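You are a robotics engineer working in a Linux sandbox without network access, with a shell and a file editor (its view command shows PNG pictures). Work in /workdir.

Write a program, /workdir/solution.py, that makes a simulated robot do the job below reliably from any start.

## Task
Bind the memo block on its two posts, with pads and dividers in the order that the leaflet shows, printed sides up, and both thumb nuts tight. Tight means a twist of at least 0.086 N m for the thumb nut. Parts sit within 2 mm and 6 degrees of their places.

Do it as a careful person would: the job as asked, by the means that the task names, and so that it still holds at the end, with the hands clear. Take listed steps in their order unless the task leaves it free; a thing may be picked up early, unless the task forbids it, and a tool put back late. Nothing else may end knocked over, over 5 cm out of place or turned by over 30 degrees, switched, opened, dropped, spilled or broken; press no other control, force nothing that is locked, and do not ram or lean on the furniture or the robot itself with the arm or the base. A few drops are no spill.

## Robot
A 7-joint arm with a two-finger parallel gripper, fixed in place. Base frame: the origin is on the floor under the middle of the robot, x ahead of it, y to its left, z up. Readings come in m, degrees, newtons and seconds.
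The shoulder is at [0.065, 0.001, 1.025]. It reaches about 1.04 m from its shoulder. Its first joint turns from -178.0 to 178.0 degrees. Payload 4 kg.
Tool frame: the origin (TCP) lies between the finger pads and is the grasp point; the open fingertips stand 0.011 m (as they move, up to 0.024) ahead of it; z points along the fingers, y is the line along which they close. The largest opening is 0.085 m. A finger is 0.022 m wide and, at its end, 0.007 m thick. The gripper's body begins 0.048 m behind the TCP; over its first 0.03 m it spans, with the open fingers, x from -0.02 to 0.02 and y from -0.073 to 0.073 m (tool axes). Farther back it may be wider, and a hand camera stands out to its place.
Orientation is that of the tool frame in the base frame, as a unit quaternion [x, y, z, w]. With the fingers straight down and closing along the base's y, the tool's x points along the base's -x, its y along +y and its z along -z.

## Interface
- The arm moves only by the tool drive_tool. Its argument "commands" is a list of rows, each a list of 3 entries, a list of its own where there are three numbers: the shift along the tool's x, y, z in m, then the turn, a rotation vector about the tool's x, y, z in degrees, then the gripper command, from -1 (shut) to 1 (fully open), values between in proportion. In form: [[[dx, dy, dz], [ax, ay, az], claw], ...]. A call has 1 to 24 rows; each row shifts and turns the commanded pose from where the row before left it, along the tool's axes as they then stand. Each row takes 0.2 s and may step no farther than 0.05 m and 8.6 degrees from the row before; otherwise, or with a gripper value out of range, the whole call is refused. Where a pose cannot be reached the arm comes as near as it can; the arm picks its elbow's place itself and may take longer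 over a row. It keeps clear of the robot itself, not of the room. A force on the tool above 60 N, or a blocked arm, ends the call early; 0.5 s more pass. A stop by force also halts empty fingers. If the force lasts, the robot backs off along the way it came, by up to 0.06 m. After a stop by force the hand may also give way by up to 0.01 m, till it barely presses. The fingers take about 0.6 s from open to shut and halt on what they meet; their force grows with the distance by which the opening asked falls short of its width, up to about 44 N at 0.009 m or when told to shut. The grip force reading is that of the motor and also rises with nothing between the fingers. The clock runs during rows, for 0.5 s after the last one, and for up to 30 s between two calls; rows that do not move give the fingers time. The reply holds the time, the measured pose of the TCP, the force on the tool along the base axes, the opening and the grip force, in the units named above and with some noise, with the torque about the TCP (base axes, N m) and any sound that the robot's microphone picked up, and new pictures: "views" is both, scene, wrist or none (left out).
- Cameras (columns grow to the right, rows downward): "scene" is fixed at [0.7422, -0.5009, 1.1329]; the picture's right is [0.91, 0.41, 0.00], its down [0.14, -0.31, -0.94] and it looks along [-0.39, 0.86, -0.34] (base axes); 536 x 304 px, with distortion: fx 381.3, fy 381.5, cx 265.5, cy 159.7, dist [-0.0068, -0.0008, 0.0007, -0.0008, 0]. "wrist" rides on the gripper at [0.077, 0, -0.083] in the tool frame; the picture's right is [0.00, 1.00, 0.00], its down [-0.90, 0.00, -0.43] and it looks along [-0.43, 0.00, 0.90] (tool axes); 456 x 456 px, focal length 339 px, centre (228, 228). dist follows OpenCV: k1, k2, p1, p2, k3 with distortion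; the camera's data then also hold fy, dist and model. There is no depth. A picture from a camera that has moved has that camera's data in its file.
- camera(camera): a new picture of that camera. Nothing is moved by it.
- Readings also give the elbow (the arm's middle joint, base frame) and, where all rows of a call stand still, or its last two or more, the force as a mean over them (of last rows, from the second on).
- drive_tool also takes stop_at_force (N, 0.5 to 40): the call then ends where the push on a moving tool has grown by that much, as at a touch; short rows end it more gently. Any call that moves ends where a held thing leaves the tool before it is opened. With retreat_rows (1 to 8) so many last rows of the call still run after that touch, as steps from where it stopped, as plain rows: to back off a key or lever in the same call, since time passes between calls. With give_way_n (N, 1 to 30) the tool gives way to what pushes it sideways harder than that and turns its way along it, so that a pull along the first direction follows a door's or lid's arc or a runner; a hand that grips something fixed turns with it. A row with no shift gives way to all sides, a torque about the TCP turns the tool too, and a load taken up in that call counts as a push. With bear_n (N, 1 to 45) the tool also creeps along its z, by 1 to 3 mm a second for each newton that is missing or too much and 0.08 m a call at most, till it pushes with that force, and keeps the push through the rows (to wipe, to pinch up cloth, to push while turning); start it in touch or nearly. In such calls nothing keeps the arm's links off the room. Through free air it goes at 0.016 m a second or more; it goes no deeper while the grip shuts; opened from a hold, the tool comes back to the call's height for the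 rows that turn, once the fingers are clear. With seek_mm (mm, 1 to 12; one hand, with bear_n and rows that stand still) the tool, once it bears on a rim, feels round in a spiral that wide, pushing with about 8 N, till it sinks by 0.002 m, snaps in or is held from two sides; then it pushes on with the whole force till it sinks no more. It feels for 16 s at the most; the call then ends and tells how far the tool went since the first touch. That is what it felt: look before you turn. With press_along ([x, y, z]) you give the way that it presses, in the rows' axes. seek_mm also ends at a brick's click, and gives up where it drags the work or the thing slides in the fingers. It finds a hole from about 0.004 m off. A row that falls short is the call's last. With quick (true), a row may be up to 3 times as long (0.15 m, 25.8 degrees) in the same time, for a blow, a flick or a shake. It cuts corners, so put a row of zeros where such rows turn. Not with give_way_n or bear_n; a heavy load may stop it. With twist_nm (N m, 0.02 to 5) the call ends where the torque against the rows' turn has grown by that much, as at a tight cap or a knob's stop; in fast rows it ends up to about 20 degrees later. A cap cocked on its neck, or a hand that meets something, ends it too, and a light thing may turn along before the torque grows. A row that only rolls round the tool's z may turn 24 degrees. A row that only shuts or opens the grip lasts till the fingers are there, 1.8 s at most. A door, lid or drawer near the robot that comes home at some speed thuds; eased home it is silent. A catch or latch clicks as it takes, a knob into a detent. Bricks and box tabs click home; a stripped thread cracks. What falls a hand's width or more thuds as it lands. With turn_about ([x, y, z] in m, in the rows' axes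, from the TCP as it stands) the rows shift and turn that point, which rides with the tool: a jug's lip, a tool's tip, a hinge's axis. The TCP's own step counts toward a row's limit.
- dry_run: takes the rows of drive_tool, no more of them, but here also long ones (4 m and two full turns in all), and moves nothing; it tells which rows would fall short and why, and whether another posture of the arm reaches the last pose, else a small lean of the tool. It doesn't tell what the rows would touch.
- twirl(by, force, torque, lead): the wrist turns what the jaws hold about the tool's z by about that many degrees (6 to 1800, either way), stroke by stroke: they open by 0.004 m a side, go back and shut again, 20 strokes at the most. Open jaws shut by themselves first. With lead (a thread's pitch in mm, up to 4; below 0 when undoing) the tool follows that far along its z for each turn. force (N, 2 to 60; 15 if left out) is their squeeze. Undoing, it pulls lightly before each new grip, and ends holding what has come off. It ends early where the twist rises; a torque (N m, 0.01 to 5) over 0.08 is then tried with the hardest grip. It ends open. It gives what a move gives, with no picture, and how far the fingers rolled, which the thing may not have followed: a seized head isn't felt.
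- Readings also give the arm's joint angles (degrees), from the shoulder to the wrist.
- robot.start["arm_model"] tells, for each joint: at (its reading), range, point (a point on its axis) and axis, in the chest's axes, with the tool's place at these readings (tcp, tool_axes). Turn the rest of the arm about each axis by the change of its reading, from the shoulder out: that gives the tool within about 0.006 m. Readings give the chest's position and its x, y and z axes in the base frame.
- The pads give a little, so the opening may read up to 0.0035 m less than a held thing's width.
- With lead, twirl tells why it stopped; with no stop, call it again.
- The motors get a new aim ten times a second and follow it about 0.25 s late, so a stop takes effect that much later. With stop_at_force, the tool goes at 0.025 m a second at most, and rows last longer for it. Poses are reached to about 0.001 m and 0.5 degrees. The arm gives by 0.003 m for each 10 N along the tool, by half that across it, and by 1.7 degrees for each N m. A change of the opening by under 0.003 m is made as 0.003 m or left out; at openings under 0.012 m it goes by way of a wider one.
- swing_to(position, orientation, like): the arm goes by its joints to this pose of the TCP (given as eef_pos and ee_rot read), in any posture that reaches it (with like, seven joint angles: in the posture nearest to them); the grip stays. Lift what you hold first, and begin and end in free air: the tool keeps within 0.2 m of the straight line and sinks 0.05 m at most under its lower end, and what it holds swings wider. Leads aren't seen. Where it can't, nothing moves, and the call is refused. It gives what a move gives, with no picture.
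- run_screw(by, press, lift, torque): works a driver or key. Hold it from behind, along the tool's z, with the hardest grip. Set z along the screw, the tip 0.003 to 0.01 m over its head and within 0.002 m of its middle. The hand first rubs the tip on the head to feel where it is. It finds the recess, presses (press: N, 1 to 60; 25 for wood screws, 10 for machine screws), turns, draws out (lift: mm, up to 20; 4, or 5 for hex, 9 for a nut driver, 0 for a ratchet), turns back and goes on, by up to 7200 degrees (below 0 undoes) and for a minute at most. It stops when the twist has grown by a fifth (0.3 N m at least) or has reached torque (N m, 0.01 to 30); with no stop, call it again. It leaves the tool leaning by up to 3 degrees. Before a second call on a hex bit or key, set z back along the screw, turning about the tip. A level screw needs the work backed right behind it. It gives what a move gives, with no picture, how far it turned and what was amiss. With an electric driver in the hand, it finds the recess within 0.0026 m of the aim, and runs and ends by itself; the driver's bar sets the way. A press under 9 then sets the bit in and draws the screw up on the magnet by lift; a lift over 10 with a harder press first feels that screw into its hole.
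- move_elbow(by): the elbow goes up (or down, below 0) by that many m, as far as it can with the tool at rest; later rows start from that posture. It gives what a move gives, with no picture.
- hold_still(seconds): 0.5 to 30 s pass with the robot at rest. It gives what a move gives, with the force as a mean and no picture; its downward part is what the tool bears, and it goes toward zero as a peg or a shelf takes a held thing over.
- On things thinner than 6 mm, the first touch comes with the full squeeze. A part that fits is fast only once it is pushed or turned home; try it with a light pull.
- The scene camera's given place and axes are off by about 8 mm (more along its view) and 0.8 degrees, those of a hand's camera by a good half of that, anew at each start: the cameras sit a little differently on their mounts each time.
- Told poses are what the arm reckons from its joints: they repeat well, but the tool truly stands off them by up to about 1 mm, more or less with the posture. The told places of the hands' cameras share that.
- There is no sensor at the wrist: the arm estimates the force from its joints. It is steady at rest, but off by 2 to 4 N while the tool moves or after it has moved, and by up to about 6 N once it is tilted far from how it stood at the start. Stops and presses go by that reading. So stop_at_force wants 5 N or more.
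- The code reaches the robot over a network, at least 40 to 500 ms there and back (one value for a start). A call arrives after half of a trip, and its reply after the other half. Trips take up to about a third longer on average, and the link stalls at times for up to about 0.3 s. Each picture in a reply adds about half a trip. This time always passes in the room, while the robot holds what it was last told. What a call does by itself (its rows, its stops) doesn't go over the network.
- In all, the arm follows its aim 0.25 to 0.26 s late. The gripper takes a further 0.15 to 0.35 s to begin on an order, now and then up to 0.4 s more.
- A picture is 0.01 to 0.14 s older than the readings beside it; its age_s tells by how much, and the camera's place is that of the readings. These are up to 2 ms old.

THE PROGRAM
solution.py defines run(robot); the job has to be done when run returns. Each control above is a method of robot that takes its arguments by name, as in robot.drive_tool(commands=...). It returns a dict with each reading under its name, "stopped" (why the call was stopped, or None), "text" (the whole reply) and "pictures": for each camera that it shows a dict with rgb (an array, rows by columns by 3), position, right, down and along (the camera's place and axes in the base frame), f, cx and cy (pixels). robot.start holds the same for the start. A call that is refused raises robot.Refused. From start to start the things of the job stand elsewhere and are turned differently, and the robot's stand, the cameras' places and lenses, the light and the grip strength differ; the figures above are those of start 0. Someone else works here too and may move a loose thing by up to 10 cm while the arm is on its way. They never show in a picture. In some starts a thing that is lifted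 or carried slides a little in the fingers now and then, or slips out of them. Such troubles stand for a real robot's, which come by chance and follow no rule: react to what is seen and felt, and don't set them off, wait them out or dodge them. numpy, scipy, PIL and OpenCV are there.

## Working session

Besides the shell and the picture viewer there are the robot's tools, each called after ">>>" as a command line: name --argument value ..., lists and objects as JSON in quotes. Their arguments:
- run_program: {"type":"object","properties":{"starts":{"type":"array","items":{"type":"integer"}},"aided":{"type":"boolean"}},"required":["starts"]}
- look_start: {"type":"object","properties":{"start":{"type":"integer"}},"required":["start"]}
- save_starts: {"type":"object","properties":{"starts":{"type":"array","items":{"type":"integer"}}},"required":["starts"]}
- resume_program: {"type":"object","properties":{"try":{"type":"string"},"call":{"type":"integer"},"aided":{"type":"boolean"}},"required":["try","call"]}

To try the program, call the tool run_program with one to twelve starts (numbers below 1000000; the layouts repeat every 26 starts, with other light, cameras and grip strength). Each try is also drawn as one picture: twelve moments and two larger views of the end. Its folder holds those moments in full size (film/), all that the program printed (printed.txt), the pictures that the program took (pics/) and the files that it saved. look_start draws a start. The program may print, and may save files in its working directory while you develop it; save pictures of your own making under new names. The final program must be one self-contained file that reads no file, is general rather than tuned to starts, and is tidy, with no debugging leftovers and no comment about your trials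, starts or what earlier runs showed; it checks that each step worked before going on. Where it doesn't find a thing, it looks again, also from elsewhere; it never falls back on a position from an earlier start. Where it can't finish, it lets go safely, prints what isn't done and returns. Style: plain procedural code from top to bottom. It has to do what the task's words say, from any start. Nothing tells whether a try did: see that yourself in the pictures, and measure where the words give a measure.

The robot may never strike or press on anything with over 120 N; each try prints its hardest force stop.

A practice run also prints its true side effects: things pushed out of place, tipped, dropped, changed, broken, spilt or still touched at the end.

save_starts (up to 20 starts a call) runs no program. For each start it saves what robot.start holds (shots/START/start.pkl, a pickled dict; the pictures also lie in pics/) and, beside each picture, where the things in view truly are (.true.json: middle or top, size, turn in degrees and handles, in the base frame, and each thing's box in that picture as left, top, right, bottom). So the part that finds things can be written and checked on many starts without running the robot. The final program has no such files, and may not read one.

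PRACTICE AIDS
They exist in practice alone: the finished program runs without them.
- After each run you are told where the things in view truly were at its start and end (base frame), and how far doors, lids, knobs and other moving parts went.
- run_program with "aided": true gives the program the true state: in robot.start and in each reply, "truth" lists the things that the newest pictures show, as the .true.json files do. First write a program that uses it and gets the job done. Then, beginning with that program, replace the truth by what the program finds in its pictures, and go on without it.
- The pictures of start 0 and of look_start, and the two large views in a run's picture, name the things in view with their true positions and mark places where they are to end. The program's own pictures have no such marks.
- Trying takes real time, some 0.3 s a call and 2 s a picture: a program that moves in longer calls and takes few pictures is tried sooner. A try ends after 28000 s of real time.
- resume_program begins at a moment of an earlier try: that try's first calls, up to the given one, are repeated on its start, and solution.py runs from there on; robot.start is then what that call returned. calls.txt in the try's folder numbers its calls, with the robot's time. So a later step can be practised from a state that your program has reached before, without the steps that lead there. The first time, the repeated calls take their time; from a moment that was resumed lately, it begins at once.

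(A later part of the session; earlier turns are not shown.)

```bash
cd /workdir && cat src/j_plan.py
```

```text
# ---------------------------------------------------------------- keeping clear of things

def slabs_of(job, without=(), coarse=False):
    """The top faces of all that stands on the table, as (pose, half sizes). The fingertips may brush rigid things,
    so these count a little lower than they are, and loose things a little higher."""
    slabs = [(job.leaflet.pose @ pose((0, 0, 0.008)), job.leaflet.half + 0.012),
             (pose(apply(job.leaflet.pose, (0, 0.15, 0)), turn('z', heading(job.leaflet.pose[:3, 0]))) @ pose((0, 0.03, 0.01)), (0.222, 0.04))]
    for board in job.boards:
        slabs.append((shifted(board.pose, -MM * UP), board.half + 1.5 * MM))
        slabs += [(board.pose @ pose((x, y, RAIL_HEIGHT - 0.5 * MM)), (0.004, 0.026)) for x, y in RAILS]
        slabs += [(board.pose @ pose((x, y, RAIL_HEIGHT - 0.5 * MM)), (0.004, 0.004)) for x, y in PINS]
    top = POST_TOP + 0.008 * bool(job.nuts_on)
    slabs.append((job.base.pose @ pose((0, 0, top * coarse)), job.base.half + 3 * MM))
    slabs.append((job.base.pose @ pose((0, -0.002, stack_height(job))), (0.061, 0.031)))
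    slabs += [(job.base.pose @ pose((x, POST_Y, top)), [0.014 if x in job.nuts_on else 0.006] * 2) for x in (-POST_X, POST_X)]
    for thing in job.loose:
        if thing.pose is not None and not any(thing is other for other in without):
            slabs.append((thing.pose @ pose((0, 0, 0.8 * MM)), thing.half + 1.5 * MM))
            if thing.tab is not None:
                slabs.append((thing.pose @ pose((thing.tab, -0.03, 0.8 * MM)), (0.0135, 0.0055)))
    return slabs


def headroom(job, slabs, points):
    """How high each point is above whatever lies under it."""
    room = points[..., 2] - job.table_z + MM
    low, high = points.reshape(-1, 3).min(axis=0), points.reshape(-1, 3).max(axis=0)
    for T, half in slabs:
        if np.linalg.norm((np.clip(T[:3, 3], low, high) - T[:3, 3])[:2]) < np.hypot(*half):
            local = apply(inverse(T), points)
            height = local[..., 2] / T[2, 2]
            over = (abs(local[..., 0] - height * T[2, 0]) < half[0]) & (abs(local[..., 1] - height * T[2, 1]) < half[1])
            room = np.where(over, np.minimum(room, height), room)
    return room


def fingertip_points(*gaps):
    return np.array([(x, side * (gap / 2 + y), tip_ahead(gap)) for gap in gaps for side in (-1, 1)
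                     for x in np.linspace(-0.011, 0.011, 7) for y in (0, 0.007)])


def hand_points(gap):
    """Points on the fingers above their tips, the gripper's body, the camera and the wrist."""
    boxes = finger_boxes(gap)
    boxes = boxes[1:3] + boxes[4:] + [corners_of((-0.02, -0.073, -0.078), (0.02, 0.073, -0.048)),
                                      corners_of((0.04, -0.04, -0.115), (0.1, 0.04, -0.075))]
    edges = [(a + b) / 2 for box in boxes for i, a in enumerate(box) for b in box[i:] if np.sum(a != b) < 2]
    return np.vstack([edges] + [round_rim((0, 0), 0.052, 8, 1)[:, :3] - back * UP for back in np.arange(0.1, 0.36, 0.05)])


def load_points(job):
    """Points on the hand and on what it holds, in the tool's axes."""
    points = [fingertip_points(job.gap), hand_points(job.gap)]
    if job.held is not None:
        points.append(apply(job.grip, grid(job.held.half, 0.02 if job.held.half[1] > 0.02 else 0.007).reshape(-1, 3) - job.held.thick * UP))
    return np.vstack(points)


def least_room(job, slabs, poses, points):
    return headroom(job, slabs, np.array([apply(T, points) for T in poses])).min()


def drawn_in(job, T, height, share):
    """The pose at another height, and this share of the way to an upright pose in the clear middle of the table."""
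    middle = SHOULDER + 0.42 * toward(job.bearing)
    lean = Rotation.from_matrix(T[:3, :3] @ fingers_down(yaw_of(T)).T).as_rotvec()
    position = T[:3, 3] + share * (middle - T[:3, 3])
    axes = Rotation.from_rotvec(lean * min(1, max(1 - share, 0.27 / (np.linalg.norm(lean) + 1e-9)))).as_matrix()
    return pose((*position[:2], height), axes @ fingers_down(yaw_of(T)))


def skimming(job, slabs, points, path):
    """The path with its heights changed so that the load is carried low and rises only where it has to."""
    places = np.array([T[:3, 3] for T in path])
    clouds = np.array([apply(T, points) for T in path])
    room = np.minimum(headroom(job, slabs, clouds).min(axis=1) - 0.014, clouds[..., 2].min(axis=1) - job.table_z - CARRY_HEIGHT)
    needs = np.r_[places[0, 2], (places[:, 2] - room)[1:-1], places[-1, 2]]
    apart = np.linalg.norm((clouds[1:] - clouds[:-1])[..., :2], axis=2)[:, -1].clip(0.008).cumsum()
    apart = abs(np.subtract.outer(*[np.r_[0, apart]] * 2))
    heights = (needs - 1.5 * np.maximum(apart - 0.016, 0)).max(axis=1)
    return through(path[0], *(shifted(T, (z - T[2, 3]) * UP) for T, z in zip(path, heights)), path[-1], step=0.018)


def route(job, start, goal):
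    """The shortest low way from start to goal that the arm can follow with the hand and its load clear of everything."""
    slabs, points, loaded = slabs_of(job, coarse=True), load_points(job), job.held is not None
    needed = min(0.012, least_room(job, slabs, (start, goal), points) - MM)
    lowest = min(start[2, 3], goal[2, 3])
    ways = [(rise * (1 + 4 * loaded) + 0.25 * max(shares) + 0.05 * sum(shares), rise, shares) for rise in (0, 0.025, 0.05, 0.08, 0.12, 0.18, 0.25)
            for shares in ((0, 0), (0.25, 0.25), (0.5, 0), (0, 0.5), (0.6, 0.6), (1, 0), (0, 1), (1, 1))]
    for _, rise, shares in sorted(ways):
        stops = [drawn_in(job, T, max(T[2, 3], lowest + rise), share) for T, share in zip((start, goal), shares)]
        close = through(start, *stops, goal, step=0.015)
        if loaded and rise == 0:
            close = skimming(job, slabs, points, close)
        if all(reachable(T, 0.006) for T in close[3:]) and least_room(job, slabs, close, points) > needed:
            return close if loaded else through(start, *stops, goal)
    return None


def travel(job, goal, gap=None):
    """Goes to a pose in free air. Where the arm doesn't get there, or stands awkwardly, it rises and goes by its joints."""
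    job.gap = job.gap if gap is None else gap
    joints = job.reading['joint angles']
    path = route(job, job.aim, goal) if joints[5] > 0 and abs(joints[2]) < 75 else None
    if path is not None and follow(job, path):
        if off_aim(job) > 1.5 * MM:
            job.aim = job.tool
            move(job, goal)
        return True
    if job.held is not None and not holding(job):
        return False
    high = job.table_z + 0.27
    move(job, shifted(job.aim, 0.03 * UP), drawn_in(job, job.aim, high, 0.7))
    swing(job, drawn_in(job, goal, high, 0.7))
    path = route(job, job.aim, goal)
    return path is not None and follow(job, path)


def aimed_at(point, axes, distance):
    """The pose from which the camera has the point at that distance, a little above the middle of its picture."""
    sight = axes @ CAMERA_AXES @ unit(np.array([0, -0.17, 1]))
    return pose(point - distance * sight - axes @ CAMERA_AT, axes)


def viewpoint(job, point, distance, aside=0.0):
    """A pose within reach and clear of things from which to look down on the point, or that far to one side of it."""
    slabs, points, near_yaw = slabs_of(job, coarse=True), load_points(job), wrap(yaw_of(job.aim) - bearing(point))
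    yaws = sorted((0, -25, 25, -50, 50), key=lambda yaw: abs(yaw - near_yaw))
    poses = [aimed_at(point, fingers_down(bearing(point) + yaw, lean), distance + further) @ pose((0, aside, 0))
             for further in (0, 0.05, 0.1) for lean in (15, 25, 35, 5, 45) for yaw in yaws]
    return next((T for T in poses if reachable(T, -0.01) and least_room(job, slabs, [T], points) > 0.02), None)


def sighting_pose(job, hover):
    """A low pose near the hover pose from which the camera sees the free posts and the block past what the hand holds."""
    ahead, across = unit(hover[:3, 0] * (1, 1, 0)), unit(hover[:3, 1] * (1, 1, 0))
    (top, place), foot = top_of_block(job), max(stack_height(job), POST_TOP - 0.02)
    posts = np.vstack([corners_of((x - 0.007, POST_Y - 0.007, foot), (x + 0.007, POST_Y + 0.007, POST_TOP)) for x in free_posts(job)])
    marks = [apply(job.base.pose, posts), apply(job.base.pose @ place, top.rim[:, :3])]
    slabs, points = slabs_of(job, coarse=True), load_points(job)
    poses = [shifted(hover, rise * UP + side * across - back * ahead) for rise in (0.004, 0.02, 0.04, 0.07)
             for side in np.arange(-6, 7) * 0.015 for back in (0, 0.02, 0.04, 0.06)]
    for T in sorted(poses, key=lambda T: 4 * T[2, 3] + np.linalg.norm((T - hover)[:2, 3]) + np.linalg.norm((T - job.aim)[:2, 3])):
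        view = Record(**{**vars(job.view), 'tool': T, 'camera': T @ pose(CAMERA_AT, CAMERA_AXES)})
        clear = clear_of(view, held_box(job, view))
        post_share, rim_share = (sample(clear, project(view, spots[None])).mean() for spots in marks)
        if post_share > 0.999 and rim_share > 0.55 and reachable(T) and least_room(job, slabs, [T], points) > 0.005:
            return T
    return None


# ---------------------------------------------------------------- choosing grasps and places

def seat_of(job, thing):
    """Where the thing's top face lies once it is on its posts."""
    if thing.name == 'nut':
        return job.base.pose @ pose((free_posts(job)[0], POST_Y, stack_height(job) + thing.thick))
    return job.base.pose @ pose((0, POST_Y - thing.holes[0, 1], stack_height(job) + thing.thick))


def placing_pose(job, thing, grip):
    """The tool's pose that holds the thing just above its posts, or None if the arm can't take it with this grip."""
    seat = shifted(seat_of(job, thing), (POST_TOP - stack_height(job) + HOVER) * UP)
    if thing.name == 'nut':
        axes = fingers_down(bearing(seat[:3, 3]))
        return pose(seat[:3, 3] - axes @ grip[:3, 3], axes) if angle_between(grip[:3, 2], -UP) < 8 else None
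    poses = [T @ inverse(grip) for T in [seat] + [half_turned(seat)] * (thing.name == 'strip')]
    leaflet, points = slabs_of(job)[:2], hand_points(0.06)
    return min((T for T in poses if reachable(T, -0.01) and abs(roll_of(T)) < MAX_ROLL - 5
                and least_room(job, leaflet, [shifted(T, -0.04 * UP)], points) > 0.005), key=lambda T: abs(roll_of(T)), default=None)


def plan_grasps(job, thing, without=(), skew=0.0, roll=0.0):
    """The ways to take the thing across its width. A leaning fingertip bites even on a thin edge.
    Skew and roll turn the fingers from square to the thing's sides, about its normal and about its length."""
    is_nut, slabs, square = thing.name == 'nut', slabs_of(job, [thing, *without]), skew == roll == 0
    slant, drop = abs(np.tan(np.radians(skew))), thing.half[1] * abs(np.sin(np.radians(roll)))
    width = 2 * thing.half[1] * np.hypot(1, slant) + 0.012 * slant
    tips, hand = fingertip_points(width + OPEN_BY, width + OPEN_BY / 2, width), hand_points(width + OPEN_BY)
    wanted, least = (0.0095, 0.005) if is_nut else (0.0055, 0.0013 if square else 0.0005)
    shifts = np.array([0.0]) if is_nut else np.arange(-0.048, 0.049, 0.004) * (1 - 0.6 * slant)
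    plans = []
    for spin in range(0, 360, 15 if is_nut else 180):
        frame = thing.pose @ pose(np.zeros(3), turn('x', roll) @ turn('z', spin + skew))
        for lean in (0, 15, 25, 35, 45) if is_nut else (14, 22, 30, 38, 46, 54):
            axes, up = fingers_down(0, lean), frame[:3, 2]
            bite = axes @ (-0.011, 0, tip_ahead(width))
            first = frame @ pose(-(bite + drop) * UP - (axes @ (0, 0, 0.016) if is_nut else bite + (0.005, 0, 0)) * (1, 0, 0), axes)
            moves = shifts[:, None, None] * thing.pose[:3, 0] - wanted * up
            lack = np.maximum(-headroom(job, slabs, apply(first, tips) + moves).min(axis=1),
                              0.003 - headroom(job, slabs, apply(first, hand) + moves).min(axis=1))
            for shift, depth in zip(shifts, wanted - np.maximum(lack, 0) * up[2]):
                T = shifted(first, shift * thing.pose[:3, 0] - depth * up)
                on_tab = thing.tab is not None and abs(shift + 0.002 * frame[:3, 0] @ thing.pose[:3, 0] - thing.tab) < 0.024 + 0.026 * slant
                if depth > least and not on_tab and abs(roll_of(T)) < MAX_ROLL - 12 and reachable(T) and reachable(shifted(T, 0.03 * up)):
                    cost = (abs(shift) / 0.03 + lean / 20 + max(0, wanted - 0.0015 - depth) / MM + (abs(skew) + abs(roll)) / 12
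                            + max(0, abs(roll_of(T)) - 125) / 20 + abs(roll_of(T)) / 300)
                    plans.append(Record(tool=T, up=up, width=width, depth=depth, cost=cost, square=square, spin=spin, lean=lean, shift=shift,
                                        skew=skew, roll=roll))
    return plans


def best_grasp(job, thing, to_bind):
    """The best grasp; for a thing that is to go on its posts, one that allows this without setting it down on the way."""
    plans, slope = plan_grasps(job, thing), np.degrees(np.arcsin(thing.pose[2, 1]))
    if thing.name != 'nut' and (len(thing.failed) > 1 or all(plan.depth < 0.002 for plan in plans)):
        ways = [(skew, -roll) for skew in (0, -12, 12, -20, 20, -28, 28) for roll in np.arange(0, slope * 1.1, np.copysign(4, slope)).tolist() or [0]]
        plans += [plan for skew, roll in ways[1:] for plan in plan_grasps(job, thing, (), skew, roll)]
    best, level = None, angle_between(thing.pose[:3, 2], UP) < 1
    for plan in sorted(plans, key=lambda plan: plan.cost):
        if best is not None and plan.cost - 3.0 * thing.upside_down > best.cost:
            break
        plan.cost += sum(2.0 for old in thing.failed if old.spin == plan.spin and abs(old.shift - plan.shift) < 0.012 and old.square == plan.square)
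        grip, plan.direct = inverse(plan.tool) @ thing.pose, to_bind and plan.square and (level or thing.name != 'nut')
        if thing.upside_down:
            plan.direct = plan.direct and plan.lean > 45 and plan.shift * np.sign(grip[0, 0]) < -0.035
            plan.cost -= 3.0 * plan.direct
        elif plan.direct:
            placing = placing_pose(job, thing, grip)
            plan.direct = placing is not None
            plan.cost += max(0, abs(roll_of(placing)) - 125) / 20 if plan.direct else 0.0
        plan.cost += 4.0 * (to_bind and not plan.direct)
        best = plan if best is None or plan.cost < best.cost else best
    return best


def lying_on(job, thing, views):
    """The loose things that lie on this one, as their heights and the colours where they overlap show."""
    found = []
    face = apply(thing.pose, grid(thing.half - MM, 0.002).reshape(-1, 3))
    if thing.tab is not None:
        face = np.vstack([face, apply(thing.pose, grid((0.011, 0.003), 0.002).reshape(-1, 3) + (thing.tab, -0.03, 0))])
    for other in job.loose:
        if other is thing or other.pose is None:
            continue
        local = apply(inverse(other.pose), face)
        under = (abs(local[:, :2]) < other.half - MM).all(axis=1)
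        if other.name == 'nut':
            under &= np.linalg.norm(local[:, :2], axis=1) < other.half[0] - MM
        if under.sum() > 2:
            theirs, own, _ = mosaic(views, face[None, under], [lambda v, t=t: odds_of(v, t.colours) for t in (other, thing)])
            if np.mean(theirs - own) + np.clip(-local[under, 2].mean() / 0.004, -0.7, 0.7) > 0:
                found.append(other)
    return found


def free_places(job, thing):
    """The poses in which the held thing could lie flat with room for the fingers, the handiest first."""
    points = job.points[::2, ::2]
    ground = -headroom(job, slabs_of(job), points) + MM
    levels = [job.table_z] + [board.pose[2, 3] for board in job.boards]
    radius, places = np.linalg.norm((points - SHOULDER)[..., :2], axis=2), []
    crowded = cv2.distanceTransform((ground < job.table_z + 0.02).astype(np.uint8), cv2.DIST_L2, 5) * 0.004
    inland = cv2.distanceTransform(job.on_table[::2, ::2], cv2.DIST_L2, 5) * 0.004
    cost = (0.5 * np.linalg.norm((points - job.aim[:3, 3])[..., :2], axis=2) + abs(radius - 0.5)
            + 3 * np.maximum(0.08 - np.minimum(crowded, inland), 0) + (radius > 0.67))
    needs, now = Record(name='space', half=np.maximum(thing.half + (0.008, 0.016), 0.03)), heading((job.aim @ job.grip)[:3, 0])
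    for yaw in range(0, 180, 15):
        face = stencils(needs, yaw, 0.004, 0.009)[0]
        for level in levels:
            flat = (abs(ground - level) < 0.2 * MM) & (inland > 0)
            fits = (cv2.filter2D(flat.astype(np.float32), -1, face, borderType=cv2.BORDER_CONSTANT) > 0.9995) & (abs(radius - 0.53) < 0.2)
            places += [(cost[row, column] + abs(wrap(way - now)) / 900, (*points[row, column, :2], level + thing.thick), way)
                       for row, column in np.argwhere(fits[::2, ::2]) * 2 for way in (yaw, yaw + 180)]
    return (pose(position, turn('z', yaw)) for _, position, yaw in sorted(places))


def can_lower_to(job, slabs, T):
    return (reachable(T, -0.01) and reachable(shifted(T, 0.04 * UP)) and abs(roll_of(T)) < 140
            and least_room(job, slabs, [T], hand_points(0.07)) > 0.004)


def parking_pose(job, thing):
    """A pose of the tool that lays the held thing down with the fingertips level, if possible so that the next grasp is a direct one."""
    unroll = Rotation.align_vectors([job.grip[:3, 2] * (1, 0, 1)], [job.grip[:3, 2]])[0].as_matrix()
    grip, slabs, tried = pose(job.grip[:3, 3], unroll @ job.grip[:3, :3]), slabs_of(job), []
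    for place in free_places(job, thing):
        T = place @ inverse(grip)
        if all(abs(T - other)[:3].max() > 0.1 for other in tried) and can_lower_to(job, slabs, T):
            plan = best_grasp(job, Record(**{**vars(thing), 'pose': place, 'failed': []}), True)
            if plan is not None and plan.direct and plan.cost < 4:
                return T
            tried.append(T)
        if len(tried) > 30:
            break
    return next(iter(tried), None)


def toppling_pose(job, thing):
    """A pose of the tool that stands the held sheet on its far end, leaning past upright over a free place, or None."""
    way, slabs = np.sign(job.grip[0, 0]), slabs_of(job)
    foot = pose((way * thing.half[0], 0, 0))
    for place in free_places(job, thing):
        T = place @ inverse(foot) @ pose(np.zeros(3), turn('y', way * TOPPLE)) @ inverse(job.grip @ foot)
        if abs(roll_of(T)) > 60 and can_lower_to(job, slabs, T):
            return T
    return None
```

```bash
cd /workdir && cat src/k_steps.py
```

```text
# ---------------------------------------------------------------- looking around

def look(job):
    """A picture from the hand camera, once the arm has come to rest."""
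    drive(job, [job.aim], views='wrist')
    view = job.view = make_view(job.reading['pictures']['wrist'], job.reading['finger_gap'])
    view.camera = nudged(view.told, job.mount)
    job.bias, job.tool = job.bias + (view.tool - job.tool)[:3, 3], view.tool
    if job.green is not None:
        label_view(view, job.green)
    return view


def look_at(job, point, distance=0.21):
    goal = viewpoint(job, point, distance)
    if goal is not None:
        travel(job, goal)
    return look(job)


def high_pose(direction, lean, radius=0.46, height=0.48):
    axes = fingers_down(direction, lean)
    return pose(SHOULDER * [1, 1, 0] + radius * toward(direction) + (TABLE_Z + height) * UP - axes @ CAMERA_AT, axes)


def survey(job, directions=(-40, -20, 0, 20, 40), **placing):
    """Pictures of the whole table from high above it."""
    if bearing(job.aim[:3, 3]) > job.bearing:
        directions = directions[::-1]
    views = []
    for direction in directions:
        goal = high_pose(job.bearing + direction, **{'lean': 40, **placing})
        (move if job.aim[2, 3] > TABLE_Z + 0.3 else travel)(job, goal)
        views.append(look(job))
    return views


def touch_base(job):
    """The height of the base's top, by a touch with the fingertips, or None if it isn't where it should be."""
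    axes, corner = fingers_down(bearing(job.base.pose[:3, 3]) + 30, 14), np.array([-0.011, 0, tip_ahead(0.01)])
    on_top = pose(apply(job.base.pose, (0, -0.012, 0)) - axes @ corner, axes)
    travel(job, shifted(on_top, 0.06 * UP), gap=0.012)
    move(job, shifted(on_top, 0.015 * UP))
    touched = feel(job, -0.023 * UP, 5.0) > 2 * MM
    level = apply(job.tool, corner)[2]
    move(job, shifted(on_top, 0.06 * UP))
    return level if touched and abs(level - TABLE_Z - BASE_HEIGHT) < 0.006 else None


def calibrate_at_base(job, earlier, pairs):
    """Finds the camera's mount and the table's height exactly, from three views of the base and a touch on its top."""
    middle, views = job.base.pose[:3, 3], []
    for yaw in (-110, 0, 110):
        travel(job, pose(middle + 0.11 * UP, fingers_down(bearing(middle) + yaw)))
        views.append(look(job))
    found = [job.base.pose for view in views if find_base(job, [view])]
    level = touch_base(job) if len(found) == 3 and np.ptp(found, axis=0).max() < 0.05 else None
    if level is None:
        return False
    top = grid(job.base.half, 0.018).reshape(-1, 3)
    pixels = [project(view, apply(fit(job.base, T, [view], (), UNCALIBRATED)[0], top)) for T, view in zip(found, views)]
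    level_pairs = [Record(a=views[i], b=views[i - 1], at_a=pixels[i], at_b=pixels[i - 1]) for i in range(3)]
    job.table_z, job.mount = level - BASE_HEIGHT, fit_mount(earlier + views, pairs, level_pairs, level)
    return find_base(job, views)


def take_stock(job):
    """Finds the leaflet, the boards, the base and the loose things, and reads the order. Tells whether that has worked."""
    move(job, shifted(job.aim, max(TABLE_Z + 0.33 - job.aim[2, 3], 0) * UP), gap=FULL_GAP)
    swing(job, high_pose(job.bearing + np.copysign(40, bearing(job.aim[:3, 3]) - job.bearing), 40))
    views = survey(job)
    move(job, high_pose(job.bearing, 64, radius=0.42))
    views.append(look(job))
    swing(job, high_pose(job.bearing, 20))
    job.green, pairs = table_colour(views[:5]), shared_spots(views)
    job.mount = fit_mount(views, pairs)
    for view in views:
        label_view(view, job.green)
    if not find_leaflet(job, views, pairs):
        return False
    map_table(job, views[:5])
    if not (find_base(job, views[:5]) and calibrate_at_base(job, views, pairs)):
        return False
    find_leaflet(job, views, pairs)
    map_table(job, views[:5])
    refresh(job, views[:5])
    job.order = read_order(job, views[5]) + ['cover', 'strip']
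    return True


def look_for(job, thing):
    """Looks for a thing that has gone from its place: near there, on the memo block, and then all over the table."""
    if thing.last_seen is not None:
        refresh(job, [look_at(job, np.array([*thing.last_seen[:2], job.table_z]), 0.33)])
    if thing.pose is None:
        view = look_at(job, job.base.pose[:3, 3], 0.26)
        for height in np.linspace(stack_height(job), POST_TOP, 3) + thing.thick:
            if thing.pose is None:
                thing.pose = job.base.pose @ pose((0, 0, height))
                refresh(job, [view])
    if thing.pose is None:
        refresh(job, survey(job))
    if thing.pose is None:
        refresh(job, survey(job, (-52, -30, -10, 10, 30, 52), lean=30, radius=0.53, height=0.44))
    return thing.pose is not None


def held_box(job, view):
    """Boxes around what the hand holds."""
    if job.held is None:
        return []
    (x, y), tab, T = job.held.half + 1.5 * MM, job.held.tab, view.tool @ job.grip
    boxes = [corners_of((-x, -y, -job.held.thick), (x, y, 0))]
    if tab is not None:
        boxes.append(corners_of((tab - 0.014, -y - 0.008, -job.held.thick), (tab + 0.014, -y, 0)))
    return [apply(T, box) for box in boxes]


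def look_for_base(job):
    """Looks for the base, which isn't where it was, from higher up and on both sides of what the hand holds."""
    for distance, aside in ((0.3, 0.11), (0.3, -0.11), (0.42, 0.18), (0.42, -0.18)):
        goal = viewpoint(job, job.base.pose[:3, 3], distance, aside)
        if goal is not None and travel(job, goal):
            view = look(job)
            if find_base(job, [view], held_box(job, view)):
                return True
    return False


# ---------------------------------------------------------------- picking up and setting down

def refit_held(job, view, fresh=False):
    """Fits the held thing in the fingers. Tells how far it has shifted there, or None if it isn't seen."""
    thing, expected = job.held, view.tool @ job.grip
    slack = LEVEL if thing.name == 'nut' else IN_FINGERS if job.grasp.square else slack_for(thing, FREE)
    ends = [(-POST_X, 0, 0), (POST_X, 0, 0)] if len(thing.holes) else [(0, 0, 0)]
    start = right_way_round(thing, expected, [view], None) if fresh and thing.name != 'strip' else expected
    before = fit(thing, start, [view], None, FIXED, 0)[1]
    T, share = max((fit(thing, start, [view], None, slack, miss) for miss in (0.002, 0.005, 0.012)), key=lambda entry: entry[1])
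    if max(share, before) < (0.75 if thing.name == 'nut' and fresh and not thing.failed else 0.5):
        return None
    if fresh or share > before + 0.04:
        job.grip = inverse(view.tool) @ T
    job.dbg = before, share
    return np.linalg.norm(apply(view.tool @ job.grip, ends) - apply(start, ends), axis=1).max()


def let_go(job):
    """Opens the fingers, lifts the hand clear, and counts what it held as loose again."""
    thing, place = job.held, job.tool @ job.grip
    kept = holding(job)
    set_gap(job, max(2 * thing.half[1], job.reading['finger_gap']) + OPEN_BY)
    job.held, thing.pose, thing.last_seen = None, place if kept else None, place[:3, 3]
    job.loose = sorted([*job.loose, thing], key=lambda other: (other.name == 'nut', other.name == 'strip'))
    move(job, shifted(job.aim, 0.012 * UP), shifted(job.aim, max(0.035, job.base.pose[2, 3] + 0.035 - job.aim[2, 3]) * UP), step=0.015)


def set_down(job):
    """Lays the held thing on a free place."""
    goal = parking_pose(job, job.held) if holding(job) else None
    if goal is not None and travel(job, shifted(goal, 0.025 * UP)) and holding(job):
        refit_held(job, look(job))
        room = least_room(job, slabs_of(job), [job.aim], load_points(job))
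        feel(job, -(room - 1.5 * MM) * UP)
    elif holding(job):
        feel(job, -least_room(job, slabs_of(job), [job.aim], load_points(job)) * UP)
    let_go(job)


def turn_over(job):
    """Stands the held sheet on its end, tilts it past upright and lets it sink onto its other face."""
    goal = toppling_pose(job, job.held)
    if goal is None or not (travel(job, shifted(goal, 0.02 * UP)) and holding(job)):
        return set_down(job)
    feel(job, -0.02 * UP)
    set_gap(job, 2 * job.held.half[1] + 2 * OPEN_BY)
    let_go(job)


def clear_away(job, thing, depth):
    """Moves a thing that is in the way to a free place. Tells whether it has been moved."""
    taken = depth < 3 and pick_up(job, thing, False, depth + 1)
    if taken:
        set_down(job)
    return taken


def unearth(job, thing):
    """Looks for a lost thing. While it isn't seen, the parts that it is likeliest to lie under are moved aside."""
    def distance(other):
        return other.pose[2, 2] if thing.last_seen is None else np.linalg.norm(other.pose[:2, 3] - thing.last_seen[:2])

    if look_for(job, thing):
        return True
    sheets = [other for other in job.loose if other.pose is not None and other.name not in ('nut', 'strip')]
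    for other in sorted(sheets, key=distance)[:3]:
        if other.pose is not None:
            clear_away(job, other, 0)
        if look_for(job, thing):
            return True
    return False


def pick_up(job, thing, to_bind, depth=0):
    """One try at taking the thing; another thing may have to be moved out of its way instead."""
    before = thing.pose
    views = [look_at(job, before[:3, 3])]
    refresh(job, views)
    if thing.pose is None or np.linalg.norm(thing.pose[:3, 3] - before[:3, 3]) > 0.03:
        return False
    for other in lying_on(job, thing, views)[:1]:
        clear_away(job, other, depth)
        return False
    plan, before = best_grasp(job, thing, to_bind), thing.pose
    if plan is None or not plan.square:
        beside = [other for other in job.loose if other is not thing and other.pose is not None
                  and np.linalg.norm(other.pose[:3, 3] - before[:3, 3]) < 0.14 and plan_grasps(job, thing, [other])
                  and not any(top is thing for top in lying_on(job, other, views))]
        if beside and clear_away(job, beside[0], depth) or plan is None:
            return False

    if not approach(job, thing, plan):
        return False
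    views.append(look(job))
    refresh(job, views[1:])
    if thing.pose is None or np.linalg.norm(thing.pose[:2, 3] - before[:2, 3]) > 0.004:
        return False
    hidden = look_alikes(job, thing)
    T = fit(thing, thing.pose, views, hidden, FREE if thing.name == 'nut' else slack_for(thing, FREE), 0.003)[0]
    if thing.name == 'nut' and angle_between(T[:3, 2], UP) < 7:
        T = fit(thing, pose(T[:3, 3]), views, hidden, UPRIGHT, 0.003)[0]
    thing.pose = laid_flat(job, thing, T, views, hidden)
    plan = best_grasp(job, thing, to_bind)
    return plan is not None and not lying_on(job, thing, views) and grasp(job, thing, plan)


def approach(job, thing, plan):
    """Brings the open fingers to just above the grasp. One that the arm can't get to counts as failed."""
    there = travel(job, shifted(plan.tool, 0.03 * plan.up), gap=plan.width + OPEN_BY)
    thing.failed += [] if there else [plan]
    return there


def grasp(job, thing, plan):
    """Takes the thing as planned and lifts it. Tells whether it is then seen in the fingers."""
    if not approach(job, thing, plan):
        return False
    settle_at(job, shifted(plan.tool, (plan.depth + 0.004) * plan.up))
    short = feel(job, (plan.tool - job.tool)[:3, 3] - min(len(thing.failed), 2) * 0.5 * MM * plan.up)
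    job.held, job.grip, job.grasp = thing, inverse(job.tool) @ thing.pose, plan
    job.loose = [other for other in job.loose if other is not thing]
    if short < max(plan.depth - MM, 1.5 * MM):
        set_gap(job, 2 * thing.half[1] - SQUEEZE_BY)
        if holding(job):
            on_base = over_base(job, thing.pose) and thing.pose[2, 3] > job.base.pose[2, 3]
            lift = job.base.pose[2, 3] + POST_TOP + 0.015 - thing.pose[2, 3] if on_base else 0.0
            move(job, shifted(job.aim, 0.008 * plan.up), shifted(job.aim, 0.008 * plan.up + max(lift, 0.024) * UP), step=0.008)
    if holding(job) and refit_held(job, look(job), fresh=True) is not None and holding(job):
        return True
    thing.failed.append(plan)
    set_down(job)
    return False


# ---------------------------------------------------------------- binding

def hover_over_posts(job):
    """Brings the held thing to just above its posts, after a look at the base from beside it. Gives that pose, or None."""
    thing = job.held
    for _ in range(4):
        goal = placing_pose(job, thing, job.grip)
        beside = None if goal is None else sighting_pose(job, goal)
        if beside is None or not (travel(job, beside) and holding(job)):
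            return None
        view = look(job)
        if refit_held(job, view) is None:
            return None
        if not refit_base(job, view, held_box(job, view)):
            if not (find_base(job, [view], held_box(job, view)) or look_for_base(job)):
                return None
            continue
        for _ in range(3):
            goal = placing_pose(job, thing, job.grip)
            if goal is None or not (move(job, shifted(goal, 0.004 * UP), goal, step=0.018) and holding(job)):
                return None
            slid = refit_held(job, look(job))
            if slid is None or not holding(job):
                return None
            if slid < 0.7 * MM:
                return placing_pose(job, thing, job.grip)
    return None


def is_seated(job, part):
    """Looks at a part that has been let go on the posts. Tells whether its holes are on them, and whether it lies flat."""
    view = look_at(job, job.base.pose[:3, 3] + stack_height(job) * UP, 0.19)
    T, share = fit(job.base, job.base.pose, [view], [box_of(part, seat_of(job, part)), *stack_boxes(job)], LEVEL, 0.004)
    job.base.pose = T if share > 0.5 else job.base.pose
    seat, posts = seat_of(job, part), post_boxes(job)
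    flat, flat_share = fit(part, seat, [view], posts, LEVEL, 0.004, with_bores=False)
    starts = [flat, shifted(seat, 0.006 * UP), seat @ pose((0, 0.001, 0.007), turn('x', 15))]
    raised, share = max((fit(part, T, [view], posts, slack_for(part, FREE), with_bores=False) for T in starts), key=lambda entry: entry[1])
    lies_flat = flat_share > max(0.5, share - 0.15)
    part.pose = flat if lies_flat else raised
    off = np.linalg.norm((apply(part.pose, part.holes) - apply(seat, part.holes))[:, :2], axis=1).max()
    shows = face_share(part, part.pose, [view], part.colours + part.shades, posts)
    part.off = flat_share, share, off, shows, angle_between(raised[:3, 2], UP), raised[2, 3] - seat[2, 3]
    return max(share, flat_share) > 0.5 and shows > 0.4 and off < (2.5 if lies_flat else 4) * MM, lies_flat


def press_down(job, part):
    """Presses a part that hangs on the posts down onto the stack, with the shut fingers between the posts."""
    spot = apply(job.base.pose, (0, POST_Y, stack_height(job) + part.thick))
    yaws = heading(job.base.pose[:3, 0]) + np.array([-90, 90])
    goal = pose(spot + tip_ahead(0) * UP, fingers_down(min(yaws, key=lambda yaw: abs(wrap(yaw - bearing(spot))))))
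    above = shifted(goal, (POST_TOP - stack_height(job) + 0.012) * UP)
    travel(job, above, gap=0.012)
    feel(job, (goal - above)[:3, 3] - MM * UP, 10.0)
    move(job, above, step=0.02)


def thread_on(job):
    """Lowers the held part over both posts and lets it go. Tells whether it then lies on the stack."""
    part = job.held
    for _ in range(3):
        hover = hover_over_posts(job)
        if hover is None:
            break
        down = apply(hover, load_points(job))[:, 2].min() - (seat_of(job, part)[2, 3] - part.thick) - MM
        depth = min(HOVER + 0.0045, down)
        sunk = ease_down(job, hover, apply(job.grip, part.holes), depth)
        slid = refit_held(job, look(job))
        if sunk > depth - 1.5 * MM and slid is not None and slid < 2 * MM:
            move(job, shifted(job.aim, -max(down - sunk, 0) * UP), step=0.005, stop_at_force=14.0)
            let_go(job)
            on_posts, lies_flat = is_seated(job, part)
            if on_posts and not lies_flat:
                press_down(job, part)
                on_posts, lies_flat = is_seated(job, part)
            return on_posts and lies_flat
        move(job, shifted(hover, 0.01 * UP), step=0.01)
    set_down(job)
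    return False


def tighten(job):
    """Turns the nut between the fingers till the twist stops it twice running. Tells by how many turns, or 0 if it never does."""
    turns = 0.0
    for _ in range(8):
        note(job, job.robot.twirl(by=1800, force=15, torque=NUT_TWIST, lead=THREAD_LEAD))
        rolled = abs(job.reading['fingers rolled'])
        job.gap, turns = job.reading['finger_gap'], turns + rolled / 360
        if job.gap < 2 * job.held.half[1] or turns > FULL_TURNS + 4:
            break
        if 'torque' in (job.reading['stopped'] or '') and rolled < 30:
            return turns
    return 0.0


def take_off(job):
    """Undoes a nut that hasn't run down as it should, and lays it aside."""
    for _ in range(4 * (job.gap > 2 * job.held.half[1])):
        note(job, job.robot.twirl(by=-1800, force=15, lead=-THREAD_LEAD))
        if job.reading['stopped']:
            break
    job.gap = 2 * job.held.half[1] + (-SQUEEZE_BY if holding(job) else OPEN_BY)
    move(job, shifted(job.aim, 0.04 * UP), step=0.01)
    set_down(job)


def screw_on(job):
    """Starts the held nut on the free post and turns it down tight. Tells whether it has run all the way down and is tight."""
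    nut, hover = job.held, hover_over_posts(job)
    if hover is None:
        set_down(job)
        return False
    if ease_down(job, hover, job.grip[None, :3, 3], HOVER + 0.004) < HOVER + 0.001:
        follow(job, [job.aim] * 2, bear_n=8.0, seek_mm=4.0)
    axis = pose(apply(job.tool, job.grip[:3, 3]))
    follow(job, [axis @ pose(np.zeros(3), turn('z', -8 * k)) @ inverse(axis) @ job.aim for k in range(1, 13)])
    set_gap(job, 2 * nut.half[1] + OPEN_BY)
    seat = seat_of(job, nut)
    settle_at(job, pose((*seat[:2, 3], job.tool[2, 3] - MM), hover[:3, :3]))
    if tighten(job) < FULL_TURNS - 2:
        take_off(job)
        return False
    job.held = None
    move(job, shifted(job.aim, 0.04 * UP), step=0.01)
    return True


def bind(job, thing):
    """Puts one part or nut on, with as many tries as it takes within reason."""
    for _ in range(20):
        if thing.pose is None and not unearth(job, thing):
            return False
        if not pick_up(job, thing, True):
            continue
        if not job.grasp.direct:
            set_down(job)
        elif thing.upside_down:
            turn_over(job)
        elif thing.name == 'nut':
            if screw_on(job):
                job.nuts_on.append(free_posts(job)[0])
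                return True
        elif thread_on(job):
            job.loose = [other for other in job.loose if other is not thing]
            job.stack.append(thing)
            return True
    return False


def run(robot):
    parts, nuts = make_parts(), [make_nut(), make_nut()]
    job = Record(robot=robot, gap=FULL_GAP, bias=np.zeros(3), mount=np.zeros(6), green=None, table_z=TABLE_Z, held=None, stack=[], nuts_on=[],
                 loose=[*parts.values(), *nuts], bearing=table_bearing(robot.start['pictures']['scene']),
                 leaflet=make_thing('leaflet', ['white', 'grey'], (0.42, 0.3, 0.001)),
                 base=make_thing('base', ['grey', 'white', 'cream'], (0.1391, 0.0734, BASE_HEIGHT)))
    note(job, robot.start)
    if not any(take_stock(job) for _ in range(3)):
        print('Not done: the leaflet or the base was not found.')
        return
    things = [parts[name] for name in job.order] + nuts
    for done, thing in enumerate(things):
        if not bind(job, thing):
            print('Not done:', ', '.join(rest.name for rest in things[done:]))
            break
    travel(job, high_pose(job.bearing, 20), gap=FULL_GAP)
```

```bash
cd /workdir && cat src/z_debug.py src/t_flip.py dbg.py lib.py show.sh ed.py mm.py; cat runs/033_start111/log.txt | cut -c1-220 | tail -60
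```

```text
# ==== dev only
import pickle as _pk, copy as _cp, time as _tm, traceback as _tb
np.set_printoptions(precision=2,suppress=True,linewidth=220)
_LOG=[]; _J=[None]; _SN=[]; _NV=[0]; _DEPTH=[0]
def _p(*a):
    j=_J[0]; _LOG.append(('%5.0f v%-3d '%(j.reading['clock'],_NV[0]) if j is not None and hasattr(j,'reading') else '')+' '*_DEPTH[0]+' '.join(str(x) for x in a))
def _ps(T): return 'None' if T is None else '(%.1f %.1f %.1f y%.1f t%.1f)'%(*(T[:3,3]*1000),heading(T[:3,0]),angle_between(T[:3,2],UP*np.sign(T[2,2])))
def _fm(x):
    if isinstance(x,np.ndarray) and x.shape==(4,4): return _ps(x)
    if isinstance(x,Record) and hasattr(x,'name'): return x.name
    if isinstance(x,Record) and hasattr(x,'cost'): return 'plan(%sspin%d lean%d shift%.0f depth%.1f cost%.1f roll%.0f %s)'%('' if x.square else 'skew%d/%d '%(x.skew,x.roll),x.spin,x.lean,x.shift*1000,x.depth*1000,x.cost,roll_of(x.tool),'direct' if getattr(x,'direct',0) else 'INDIRECT')
    if isinstance(x,Record): return ''
    if isinstance(x,(float,np.floating)): return '%.2fm'%(x*1000) if abs(x)<0.1 else '%.2f'%x
    if isinstance(x,list) and x and isinstance(x[0],np.ndarray): return ''
    if isinstance(x,(list,tuple)): return '['+' '.join(_fm(y) for y in x[:4])+']'
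    if isinstance(x,np.ndarray): return ''
    return str(x)
def _snap(tag):
    j=_J[0]; _SN.append((tag,_NV[0],_cp.deepcopy({k:v for k,v in vars(j).items() if k not in('robot','view','reading','points','on_table','near_table')})))
def _wrap(name,pre=False,post=None,snap=False):
    f=globals()[name]
    def g(*a,**k):
        if a and isinstance(a[0],Record) and hasattr(a[0],'robot'): _J[0]=a[0]
        if snap: _snap(name+' '+' '.join(_fm(x) for x in a[1:2]))
        if pre: _p(name,*[_fm(x) for x in a[1:]]); _DEPTH[0]+=1
        try: r=f(*a,**k)
        finally: _DEPTH[0]-=pre
        e=post(r,*a) if post else ''
        if e is not None: _p(name,*([] if pre else [_fm(x) for x in a[1:2]]),'->',_fm(r),e)
        return r
    globals()[name]=g
_GAPS=[]
def _look(r,*a): _NV[0]+=1; _GAPS.append(r.gap)
def _st(j): return 'gap%.1f F%.0f'%(j.reading['finger_gap']*1000,j.reading['grip_force'])
_wrap('look',post=_look)
for _n in('take_stock','look_for','look_for_base','set_down','hover_over_posts','press_down','thread_on','screw_on','swing'): _wrap(_n,True,snap=True)
_wrap('pick_up',True,snap=True,post=lambda r,j,*a:_st(j))
_wrap('calibrate_at_base',post=lambda r,j,*a:'mount %s %s table %.1f base %s'%(j.mount[:3]*1000,np.degrees(j.mount[3:]),j.table_z*1000,_ps(j.base.pose)))
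_wrap('best_grasp',snap=True,post=lambda r,j,t,*a:_ps(t.pose)+' sh%.2f'%getattr(t,'share',0))
_wrap('lying_on',post=lambda r,*a:'' if r else None)
_wrap('ease_down',post=lambda r,j,g,s,d:'of %.1f miss %s F%s'%(d*1000,((apply(g,s)-apply(j.tool,s))[:,:2]*1000).ravel(),j.reading['contact_force']))
_wrap('feel',post=lambda r,j,*a:('touch' if 'as much' in str(j.reading['stopped']) else '')+' z%.1f'%(j.tool[2,3]*1000))
_wrap('refit_held',snap=True,post=lambda r,j,*a:_ps(j.grip)+' '+_st(j)+' sh%.2f %.2f'%getattr(j,'dbg',(0,0)))
_wrap('refit_base',snap=True,post=lambda r,j,*a:_ps(j.base.pose))
_wrap('tighten'); _wrap('take_off',True); _wrap('unearth',True)
_wrap('find_base',post=lambda r,j,*a:_ps(j.base.pose))
_wrap('is_seated',snap=True,post=lambda r,j,p:'flat%.2f free%.2f off%.1f shows%.2f tilt%.1f dz%.1f base %s'%(*(np.array(p.off)*(1,1,1000,1,1,1000)),_ps(j.base.pose)))
_wrap('route',post=lambda r,j,a,b:None if r is not None else 'NO ROUTE to '+_ps(b))
def _fol(r,j,path,*a):
    q=j.reading['joint angles']
    if not r and 'as much as was asked' not in str(j.reading['stopped']): _p('SHORT %s want %s at %s %s'%(str(j.reading['stopped'] or j.reading['text'].replace('\n','|'))[:150],_ps(path[-1]),_ps(j.tool),q))
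    elif q[5]<5 or abs(q[2])>75 or abs(q[4])>100 or abs(q[6])>170: _p('ODD',q,'bend %.0f roll %.0f'%(bend_of(j.tool),roll_of(j.tool)))
_wrap('follow',post=_fol)
_wrap('parking_pose'); _wrap('toppling_pose'); _wrap('sighting_pose',post=lambda r,j,h:'' if r is None else str(((r-h)[:3,3]@j.base.pose[:3,:3]*1000).round()))
_wrap('read_order',post=lambda r,*a:'' if r!='blue purple green teal yellow red orange white pink'.split() else None)
_run=run
def run(robot):
    t0=_tm.process_time(); tw=robot.twirl
    class R:
        def __getattr__(s,n): return getattr(robot,n)
        def twirl(s,**k):
            r=tw(**k); _p('twirl',r['stopped'],'z%.1f'%(r['eef_pos'][2]*1000),r.get('fingers rolled'),r['contact_force'],r.get('sound','')); return r
    try: _run(R())
    except Exception: _p(_tb.format_exc()); print(_tb.format_exc()[-500:])
    j=_J[0]; open('log.txt','w').write('\n'.join(_LOG)+'\n')
    _pk.dump(dict(snaps=_SN,gaps=_GAPS,fixed={k:getattr(j,k,None) for k in('on_table','near_table')},origin=j.points[0,0] if hasattr(j,'points') else None),open('snaps.pkl','wb'))
    print('stack',len(j.stack),'nuts',len(j.nuts_on),'views',_NV[0],'cpu',round(_tm.process_time()-t0))

def bind(job, thing):
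    if thing.name not in TEST: return True
    thing.upside_down = True
    for _ in range(6):
        if thing.pose is None and not unearth(job, thing): return True
        if not pick_up(job, thing, True): continue
        if not job.grasp.direct: set_down(job); continue
        turn_over(job)
        for d in (0.21,0.3): look_at(job, thing.last_seen*(1,1,0)+0.74*UP, d)
        _p('FLIPPED', thing.name)
        vars(thing).update(vars(turned_over(Record(**{**vars(thing),'upside_down':False}))))
        look_for(job, thing); _p(_ps(thing.pose))
        if thing.pose is not None and pick_up(job, thing, False): set_down(job)
        return True
    return True
TEST=('blue','teal','yellow','cover')
from lib import *
import json,copy
class Run:
    def __init__(s,d):
        s.d=sorted(glob.glob(f'/workdir/runs/*{d}'))[-1]; s.S=pickle.load(open(s.d+'/snaps.pkl','rb')); s.pics=sorted(glob.glob(s.d+'/pics/*_wrist.png'),key=lambda f:int(os.path.basename(f).split('_')[0]))
        s.pics=[p for p in s.pics if not os.path.basename(p).startswith('000')]
    def job(s,n,tag=''):
        c=[x for x in s.S['snaps'] if x[1]==n and x[0].startswith(tag)] or [x for x in s.S['snaps'] if x[1]<=n and x[0].startswith(tag)][-1:]
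        j=Record(**copy.deepcopy(c[0][2]),**s.S['fixed']); h,w=j.on_table.shape
        j.points=np.dstack([*np.meshgrid(np.arange(w)*0.002,np.arange(h)*0.002),np.zeros((h,w))])+s.S['origin']
        if j.green is not None: j.view=s.view(max(n,1),j)
        return j
    def view(s,n,j):
        f=s.pics[n-1]; p=json.load(open(f[:-4]+'.json')); p=p.get('camera',p) if isinstance(p.get('camera'),dict) else p; p['rgb']=cv2.imread(f)[...,::-1]
        g=s.S['gaps'][n-1] if 'gaps' in s.S else (2*j.held.half[1] if j.held else j.gap)
        v=make_view(p,g); v.camera=nudged(v.told,j.mount); label_view(v,j.green); return v
def get(j,name): return [t for t in j.loose+j.stack+([j.held] if j.held else []) if t.name==name][0]
def dots(im,uv,c,k=1,r=5):
    for q in uv: cv2.circle(im,tuple(np.round(((q+.5)*k-.5)*8).astype(int).clip(-9999,99999).tolist()),r,c,-1,cv2.LINE_AA,3)
def overlay(v,things,hiders=(),k=1,matches=True):
    im=cv2.resize(bgr(v),None,fx=k,fy=k,interpolation=cv2.INTER_CUBIC); cl=clear_of(v,hiders)
    if len(hiders): im[cv2.resize(cl,None,fx=k,fy=k)<0.5]//=2
    for p,T in things:
        if T is None: continue
        dots(im,project(v,apply(T,np.vstack([p.rim,p.bores])[:,:3])),(0,255,255),k,4)
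        if matches:
            m=edge_matches(p,T,v,odds_of(v,p.colours),cl,3,True); uv=project(v,apply(T,m.points)); e=m.target-np.sum(uv*m.across,1)
            q=uv+m.across*e[:,None]; dots(im,q[abs(e)<1.2],(0,255,0),k,7); dots(im,q[abs(e)>=1.2],(0,0,255),k,7)
    return im
def scene(v,j,k=1): return overlay(v,[(t,t.pose) for t in j.loose],k=k,matches=False)
import pickle,glob,time,sys,os
import mm
def load_src(g,names=None):
    for f in sorted(glob.glob('/workdir/src/[a-s]_*.py')):
        exec(compile(open(f).read(),f,'exec'),g)
load_src(globals())
np.set_printoptions(precision=2,suppress=True,linewidth=200)
STARTS=sorted(int(os.path.basename(f)[1:-4]) for f in glob.glob('/workdir/data/d*.pkl'))
def data(s): return pickle.load(open(f'/workdir/data/d{s}.pkl','rb'))
SHORT={'blue paper pad':'blue','green paper pad':'green','yellow paper pad':'yellow','orange paper pad':'orange','pink paper pad':'pink','purple tab divider':'purple','teal tab divider':'teal','red tab divider':'red','white tab divider':'white','floral memo cover':'cover','brass binding strip':'strip','thumb nut':'nut','memo block base':'base'}
def bgr(v): return np.clip(v.rgb[...,::-1],0,255).astype(np.uint8).copy()
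#!/bin/sh
# brief log: only anomalies
for s in "$@"; do f=$(ls -d runs/*start$s | tail -1); echo "== $f"; python3 - $f/log.txt <<'P'
import sys,re
L=open(sys.argv[1]).read().split('\n'); out=[]
for l in L:
    t=l[11:].strip()
    bad=False
    if re.match(r'(SHORT|ODD|NO ROUTE|route|Traceback|File|look_for|press_down|drag_|read_order)',t) or 'Error' in l: bad='->' in t or not re.match(r'look_for|press_down|drag_',t)
    if t.startswith('ODD') and int(l[:5])<30: bad=False
    if re.match(r'(thread_on|hover_over_posts|screw_on|take_stock|refit_base|find_base|calibrate_at_base).*-> (False|None)',t): bad=True
    if t.startswith('refit_held') and ('None' in t or float(re.search(r'-> ([\d.]+)',t)[1])>2): bad=True
    if t.startswith('is_seated') and ('False' in t or float(re.search(r'flat([\d.]+)',t)[1])<.7): bad=True
    if t.startswith('feel') and int(l[:5])>60 and float(re.search(r'-> (-?[\d.]+)',t)[1])>1.2: bad=True
    if t.startswith('ease_down') and float(re.search(r'of ([\d.]+)',t)[1])-float(re.search(r'-> (-?[\d.]+)',t)[1])>1: bad=True
    if re.match('tighten|take_off|unearth',t): bad=True
    if t.startswith('best_grasp') and ('None' in t or float(re.search(r'cost([\d.]+)',t)[1])>3.5): bad=True
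    pass
    if bad: out.append((l[:11]+t)[:170])
print('\n'.join(out[:int(__import__('os').environ.get('N',30))]), '\n..%d'%len(out))
P
done
def sub(f,a,b,n=1):
    s=open('/workdir/src/'+f).read(); assert s.count(a)>=1,(f,a); assert n!=1 or s.count(a)==1,(f,a,s.count(a)); open('/workdir/src/'+f,'w').write(s.replace(a,b))
def fn(f,name,new):
    import re
    s=open('/workdir/src/'+f).read(); m=re.search(r'^def '+name+r'\(.*?(?=\n\n\n|\Z)',s,re.S|re.M); assert m,name
    tail=s[m.end():] or '\n'
    open('/workdir/src/'+f,'w').write(s[:m.start()]+new.strip('\n')+tail if new.strip() else s[:m.start()]+tail.lstrip('\n'))
import sys,cv2,numpy as np
def mont(files,out,cols=3,scale=1.0,crop=None):
    ims=[]
    for f in files:
        im=cv2.imread(f) if isinstance(f,str) else f
        if crop: im=im[crop[1]:crop[3],crop[0]:crop[2]]
        im=cv2.resize(im,None,fx=scale,fy=scale,interpolation=cv2.INTER_CUBIC if scale>1 else cv2.INTER_AREA)
        if isinstance(f,str): cv2.putText(im,f.split('/')[-1][:3],(3,14),0,0.5,(0,255,255),1)
        ims.append(im)
    h=max(i.shape[0] for i in ims);w=max(i.shape[1] for i in ims)
    ims=[cv2.copyMakeBorder(i,0,h-i.shape[0],0,w-i.shape[1],0) for i in ims]
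    while len(ims)%cols: ims.append(np.zeros_like(ims[0]))
    cv2.imwrite(out,np.vstack([np.hstack(ims[i:i+cols]) for i in range(0,len(ims),cols)]))
if __name__=='__main__':
    d=sys.argv[1]; cols=int(sys.argv[2]); sc=float(sys.argv[3])
    import glob
    mont([sorted(glob.glob(f'{d}/pics/{int(n):03d}_wrist.png'))[0] for n in sys.argv[4:]],'/workdir/tmp/m.png',cols,sc)
  261 v33   refit_held  -> 3.03m (-14.7 -0.2 18.9 y0.0 t14.1) gap51.2 F23 sh0.34 0.80
  261 v33  pick_up -> True gap51.2 F23
  261 v33  set_down
  261 v33   best_grasp teal -> plan(spin180 lean46 shift36 depth3.0 cost1.9 roll123 direct) (363.2 294.5 742.6 y-45.0 t0.0) sh0.96
  261 v33   parking_pose teal -> (369.9 287.5 764.5 y-45.0 t14.1) 
  264 v34   refit_held  -> 0.00m (-14.7 -0.2 18.9 y0.0 t14.1) gap51.2 F23 sh0.81 0.81
  266 v34   feel  -> -0.25m  z764.7
  270 v34  set_down -> None 
  270 v34  pick_up yellow True
  274 v35   best_grasp yellow -> plan(spin180 lean46 shift36 depth5.5 cost0.6 roll28 direct) (874.5 207.4 752.5 y-145.4 t8.4) sh0.97
  278 v36   best_grasp yellow -> plan(spin180 lean46 shift36 depth5.5 cost0.6 roll28 direct) (874.5 207.0 752.0 y-145.3 t7.8) sh0.97
  286 v36   feel  -> -0.20m  z775.0
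  290 v37   refit_held  -> 0.44m (21.6 0.2 46.5 y-179.5 t46.3) gap51.8 F27 sh0.91 1.00
  290 v37  pick_up -> True gap51.8 F27
  290 v37  toppling_pose yellow -> None 
  290 v37  set_down
  290 v37   parking_pose yellow -> None 
  293 v37   feel  -> -0.29m  z775.3
  296 v37  set_down -> None 
  301 v39  FLIPPED yellow
  301 v39  look_for yellow
  304 v40  look_for -> True 
  304 v40  (875.2 208.8 752.4 y-145.3 t8.3)
  304 v40  pick_up yellow False
  307 v41   best_grasp yellow -> plan(spin180 lean38 shift0 depth5.5 cost2.0 roll25 INDIRECT) (875.3 208.5 752.3 y-145.3 t8.1) sh0.99
  311 v42   best_grasp yellow -> plan(spin180 lean38 shift0 depth5.5 cost2.0 roll25 INDIRECT) (875.3 208.3 752.4 y-145.4 t8.2) sh0.96
  322 v42   feel  -> -0.78m  z770.3
  326 v43   refit_held  -> 0.54m (-3.1 -0.0 19.1 y-180.0 t38.0) gap51.8 F27 sh0.70 0.95
  326 v43  pick_up -> True gap51.8 F27
  326 v43  set_down
  326 v43   parking_pose yellow -> None 
  329 v43   feel  -> -0.34m  z770.5
  332 v43  set_down -> None 
  332 v43  pick_up cover True
  336 v44   best_grasp cover -> plan(spin180 lean46 shift36 depth1.5 cost3.3 roll-109 direct) (458.2 184.4 745.8 y137.4 t8.0) sh0.99
  344 v45   best_grasp cover -> plan(spin180 lean46 shift36 depth2.1 cost2.8 roll-108 direct) (458.4 184.3 745.7 y137.4 t7.2) sh0.97
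  352 v45   feel  -> 0.08m  z765.8
  356 v46   refit_held  -> 1.34m (19.9 -0.1 49.6 y179.7 t44.8) gap51.8 F27 sh0.42 0.99
  356 v46  pick_up -> True gap51.8 F27
  356 v46  toppling_pose cover -> None 
  356 v46  set_down
  356 v46   parking_pose cover -> None 
  359 v46   feel  -> 0.12m  z767.8
  362 v46  set_down -> None 
  368 v48  FLIPPED cover
  368 v48  look_for cover
  370 v49  look_for -> True 
  370 v49  (458.4 184.0 745.5 y137.6 t8.0)
  370 v49  pick_up cover False
  375 v50   best_grasp cover -> plan(spin180 lean14 shift4 depth1.9 cost3.2 roll-77 INDIRECT) (458.8 183.5 745.6 y137.6 t7.4) sh1.00
  380 v51   best_grasp cover -> plan(spin0 lean14 shift0 depth2.1 cost3.1 roll125 INDIRECT) (458.7 183.6 745.8 y137.6 t7.4) sh0.98
  394 v51   feel  -> 0.05m  z766.3
  399 v52   refit_held  -> 1.23m (-6.5 -0.0 19.5 y0.3 t13.3) gap51.8 F27 sh0.40 0.88
  399 v52  pick_up -> True gap51.8 F27
  399 v52  set_down
  399 v52   best_grasp cover -> plan(spin0 lean14 shift0 depth3.4 cost5.4 roll37 INDIRECT) (707.2 134.5 749.0 y45.0 t0.0) sh0.98
  399 v52   parking_pose cover -> (708.6 135.8 769.4 y45.3 t13.3) 
  405 v53   refit_held  -> 0.00m (-6.5 -0.0 19.5 y0.3 t13.3) gap51.8 F27 sh0.87 0.88
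  407 v53   feel  -> 0.23m  z770.4
  410 v53  set_down -> None 
```

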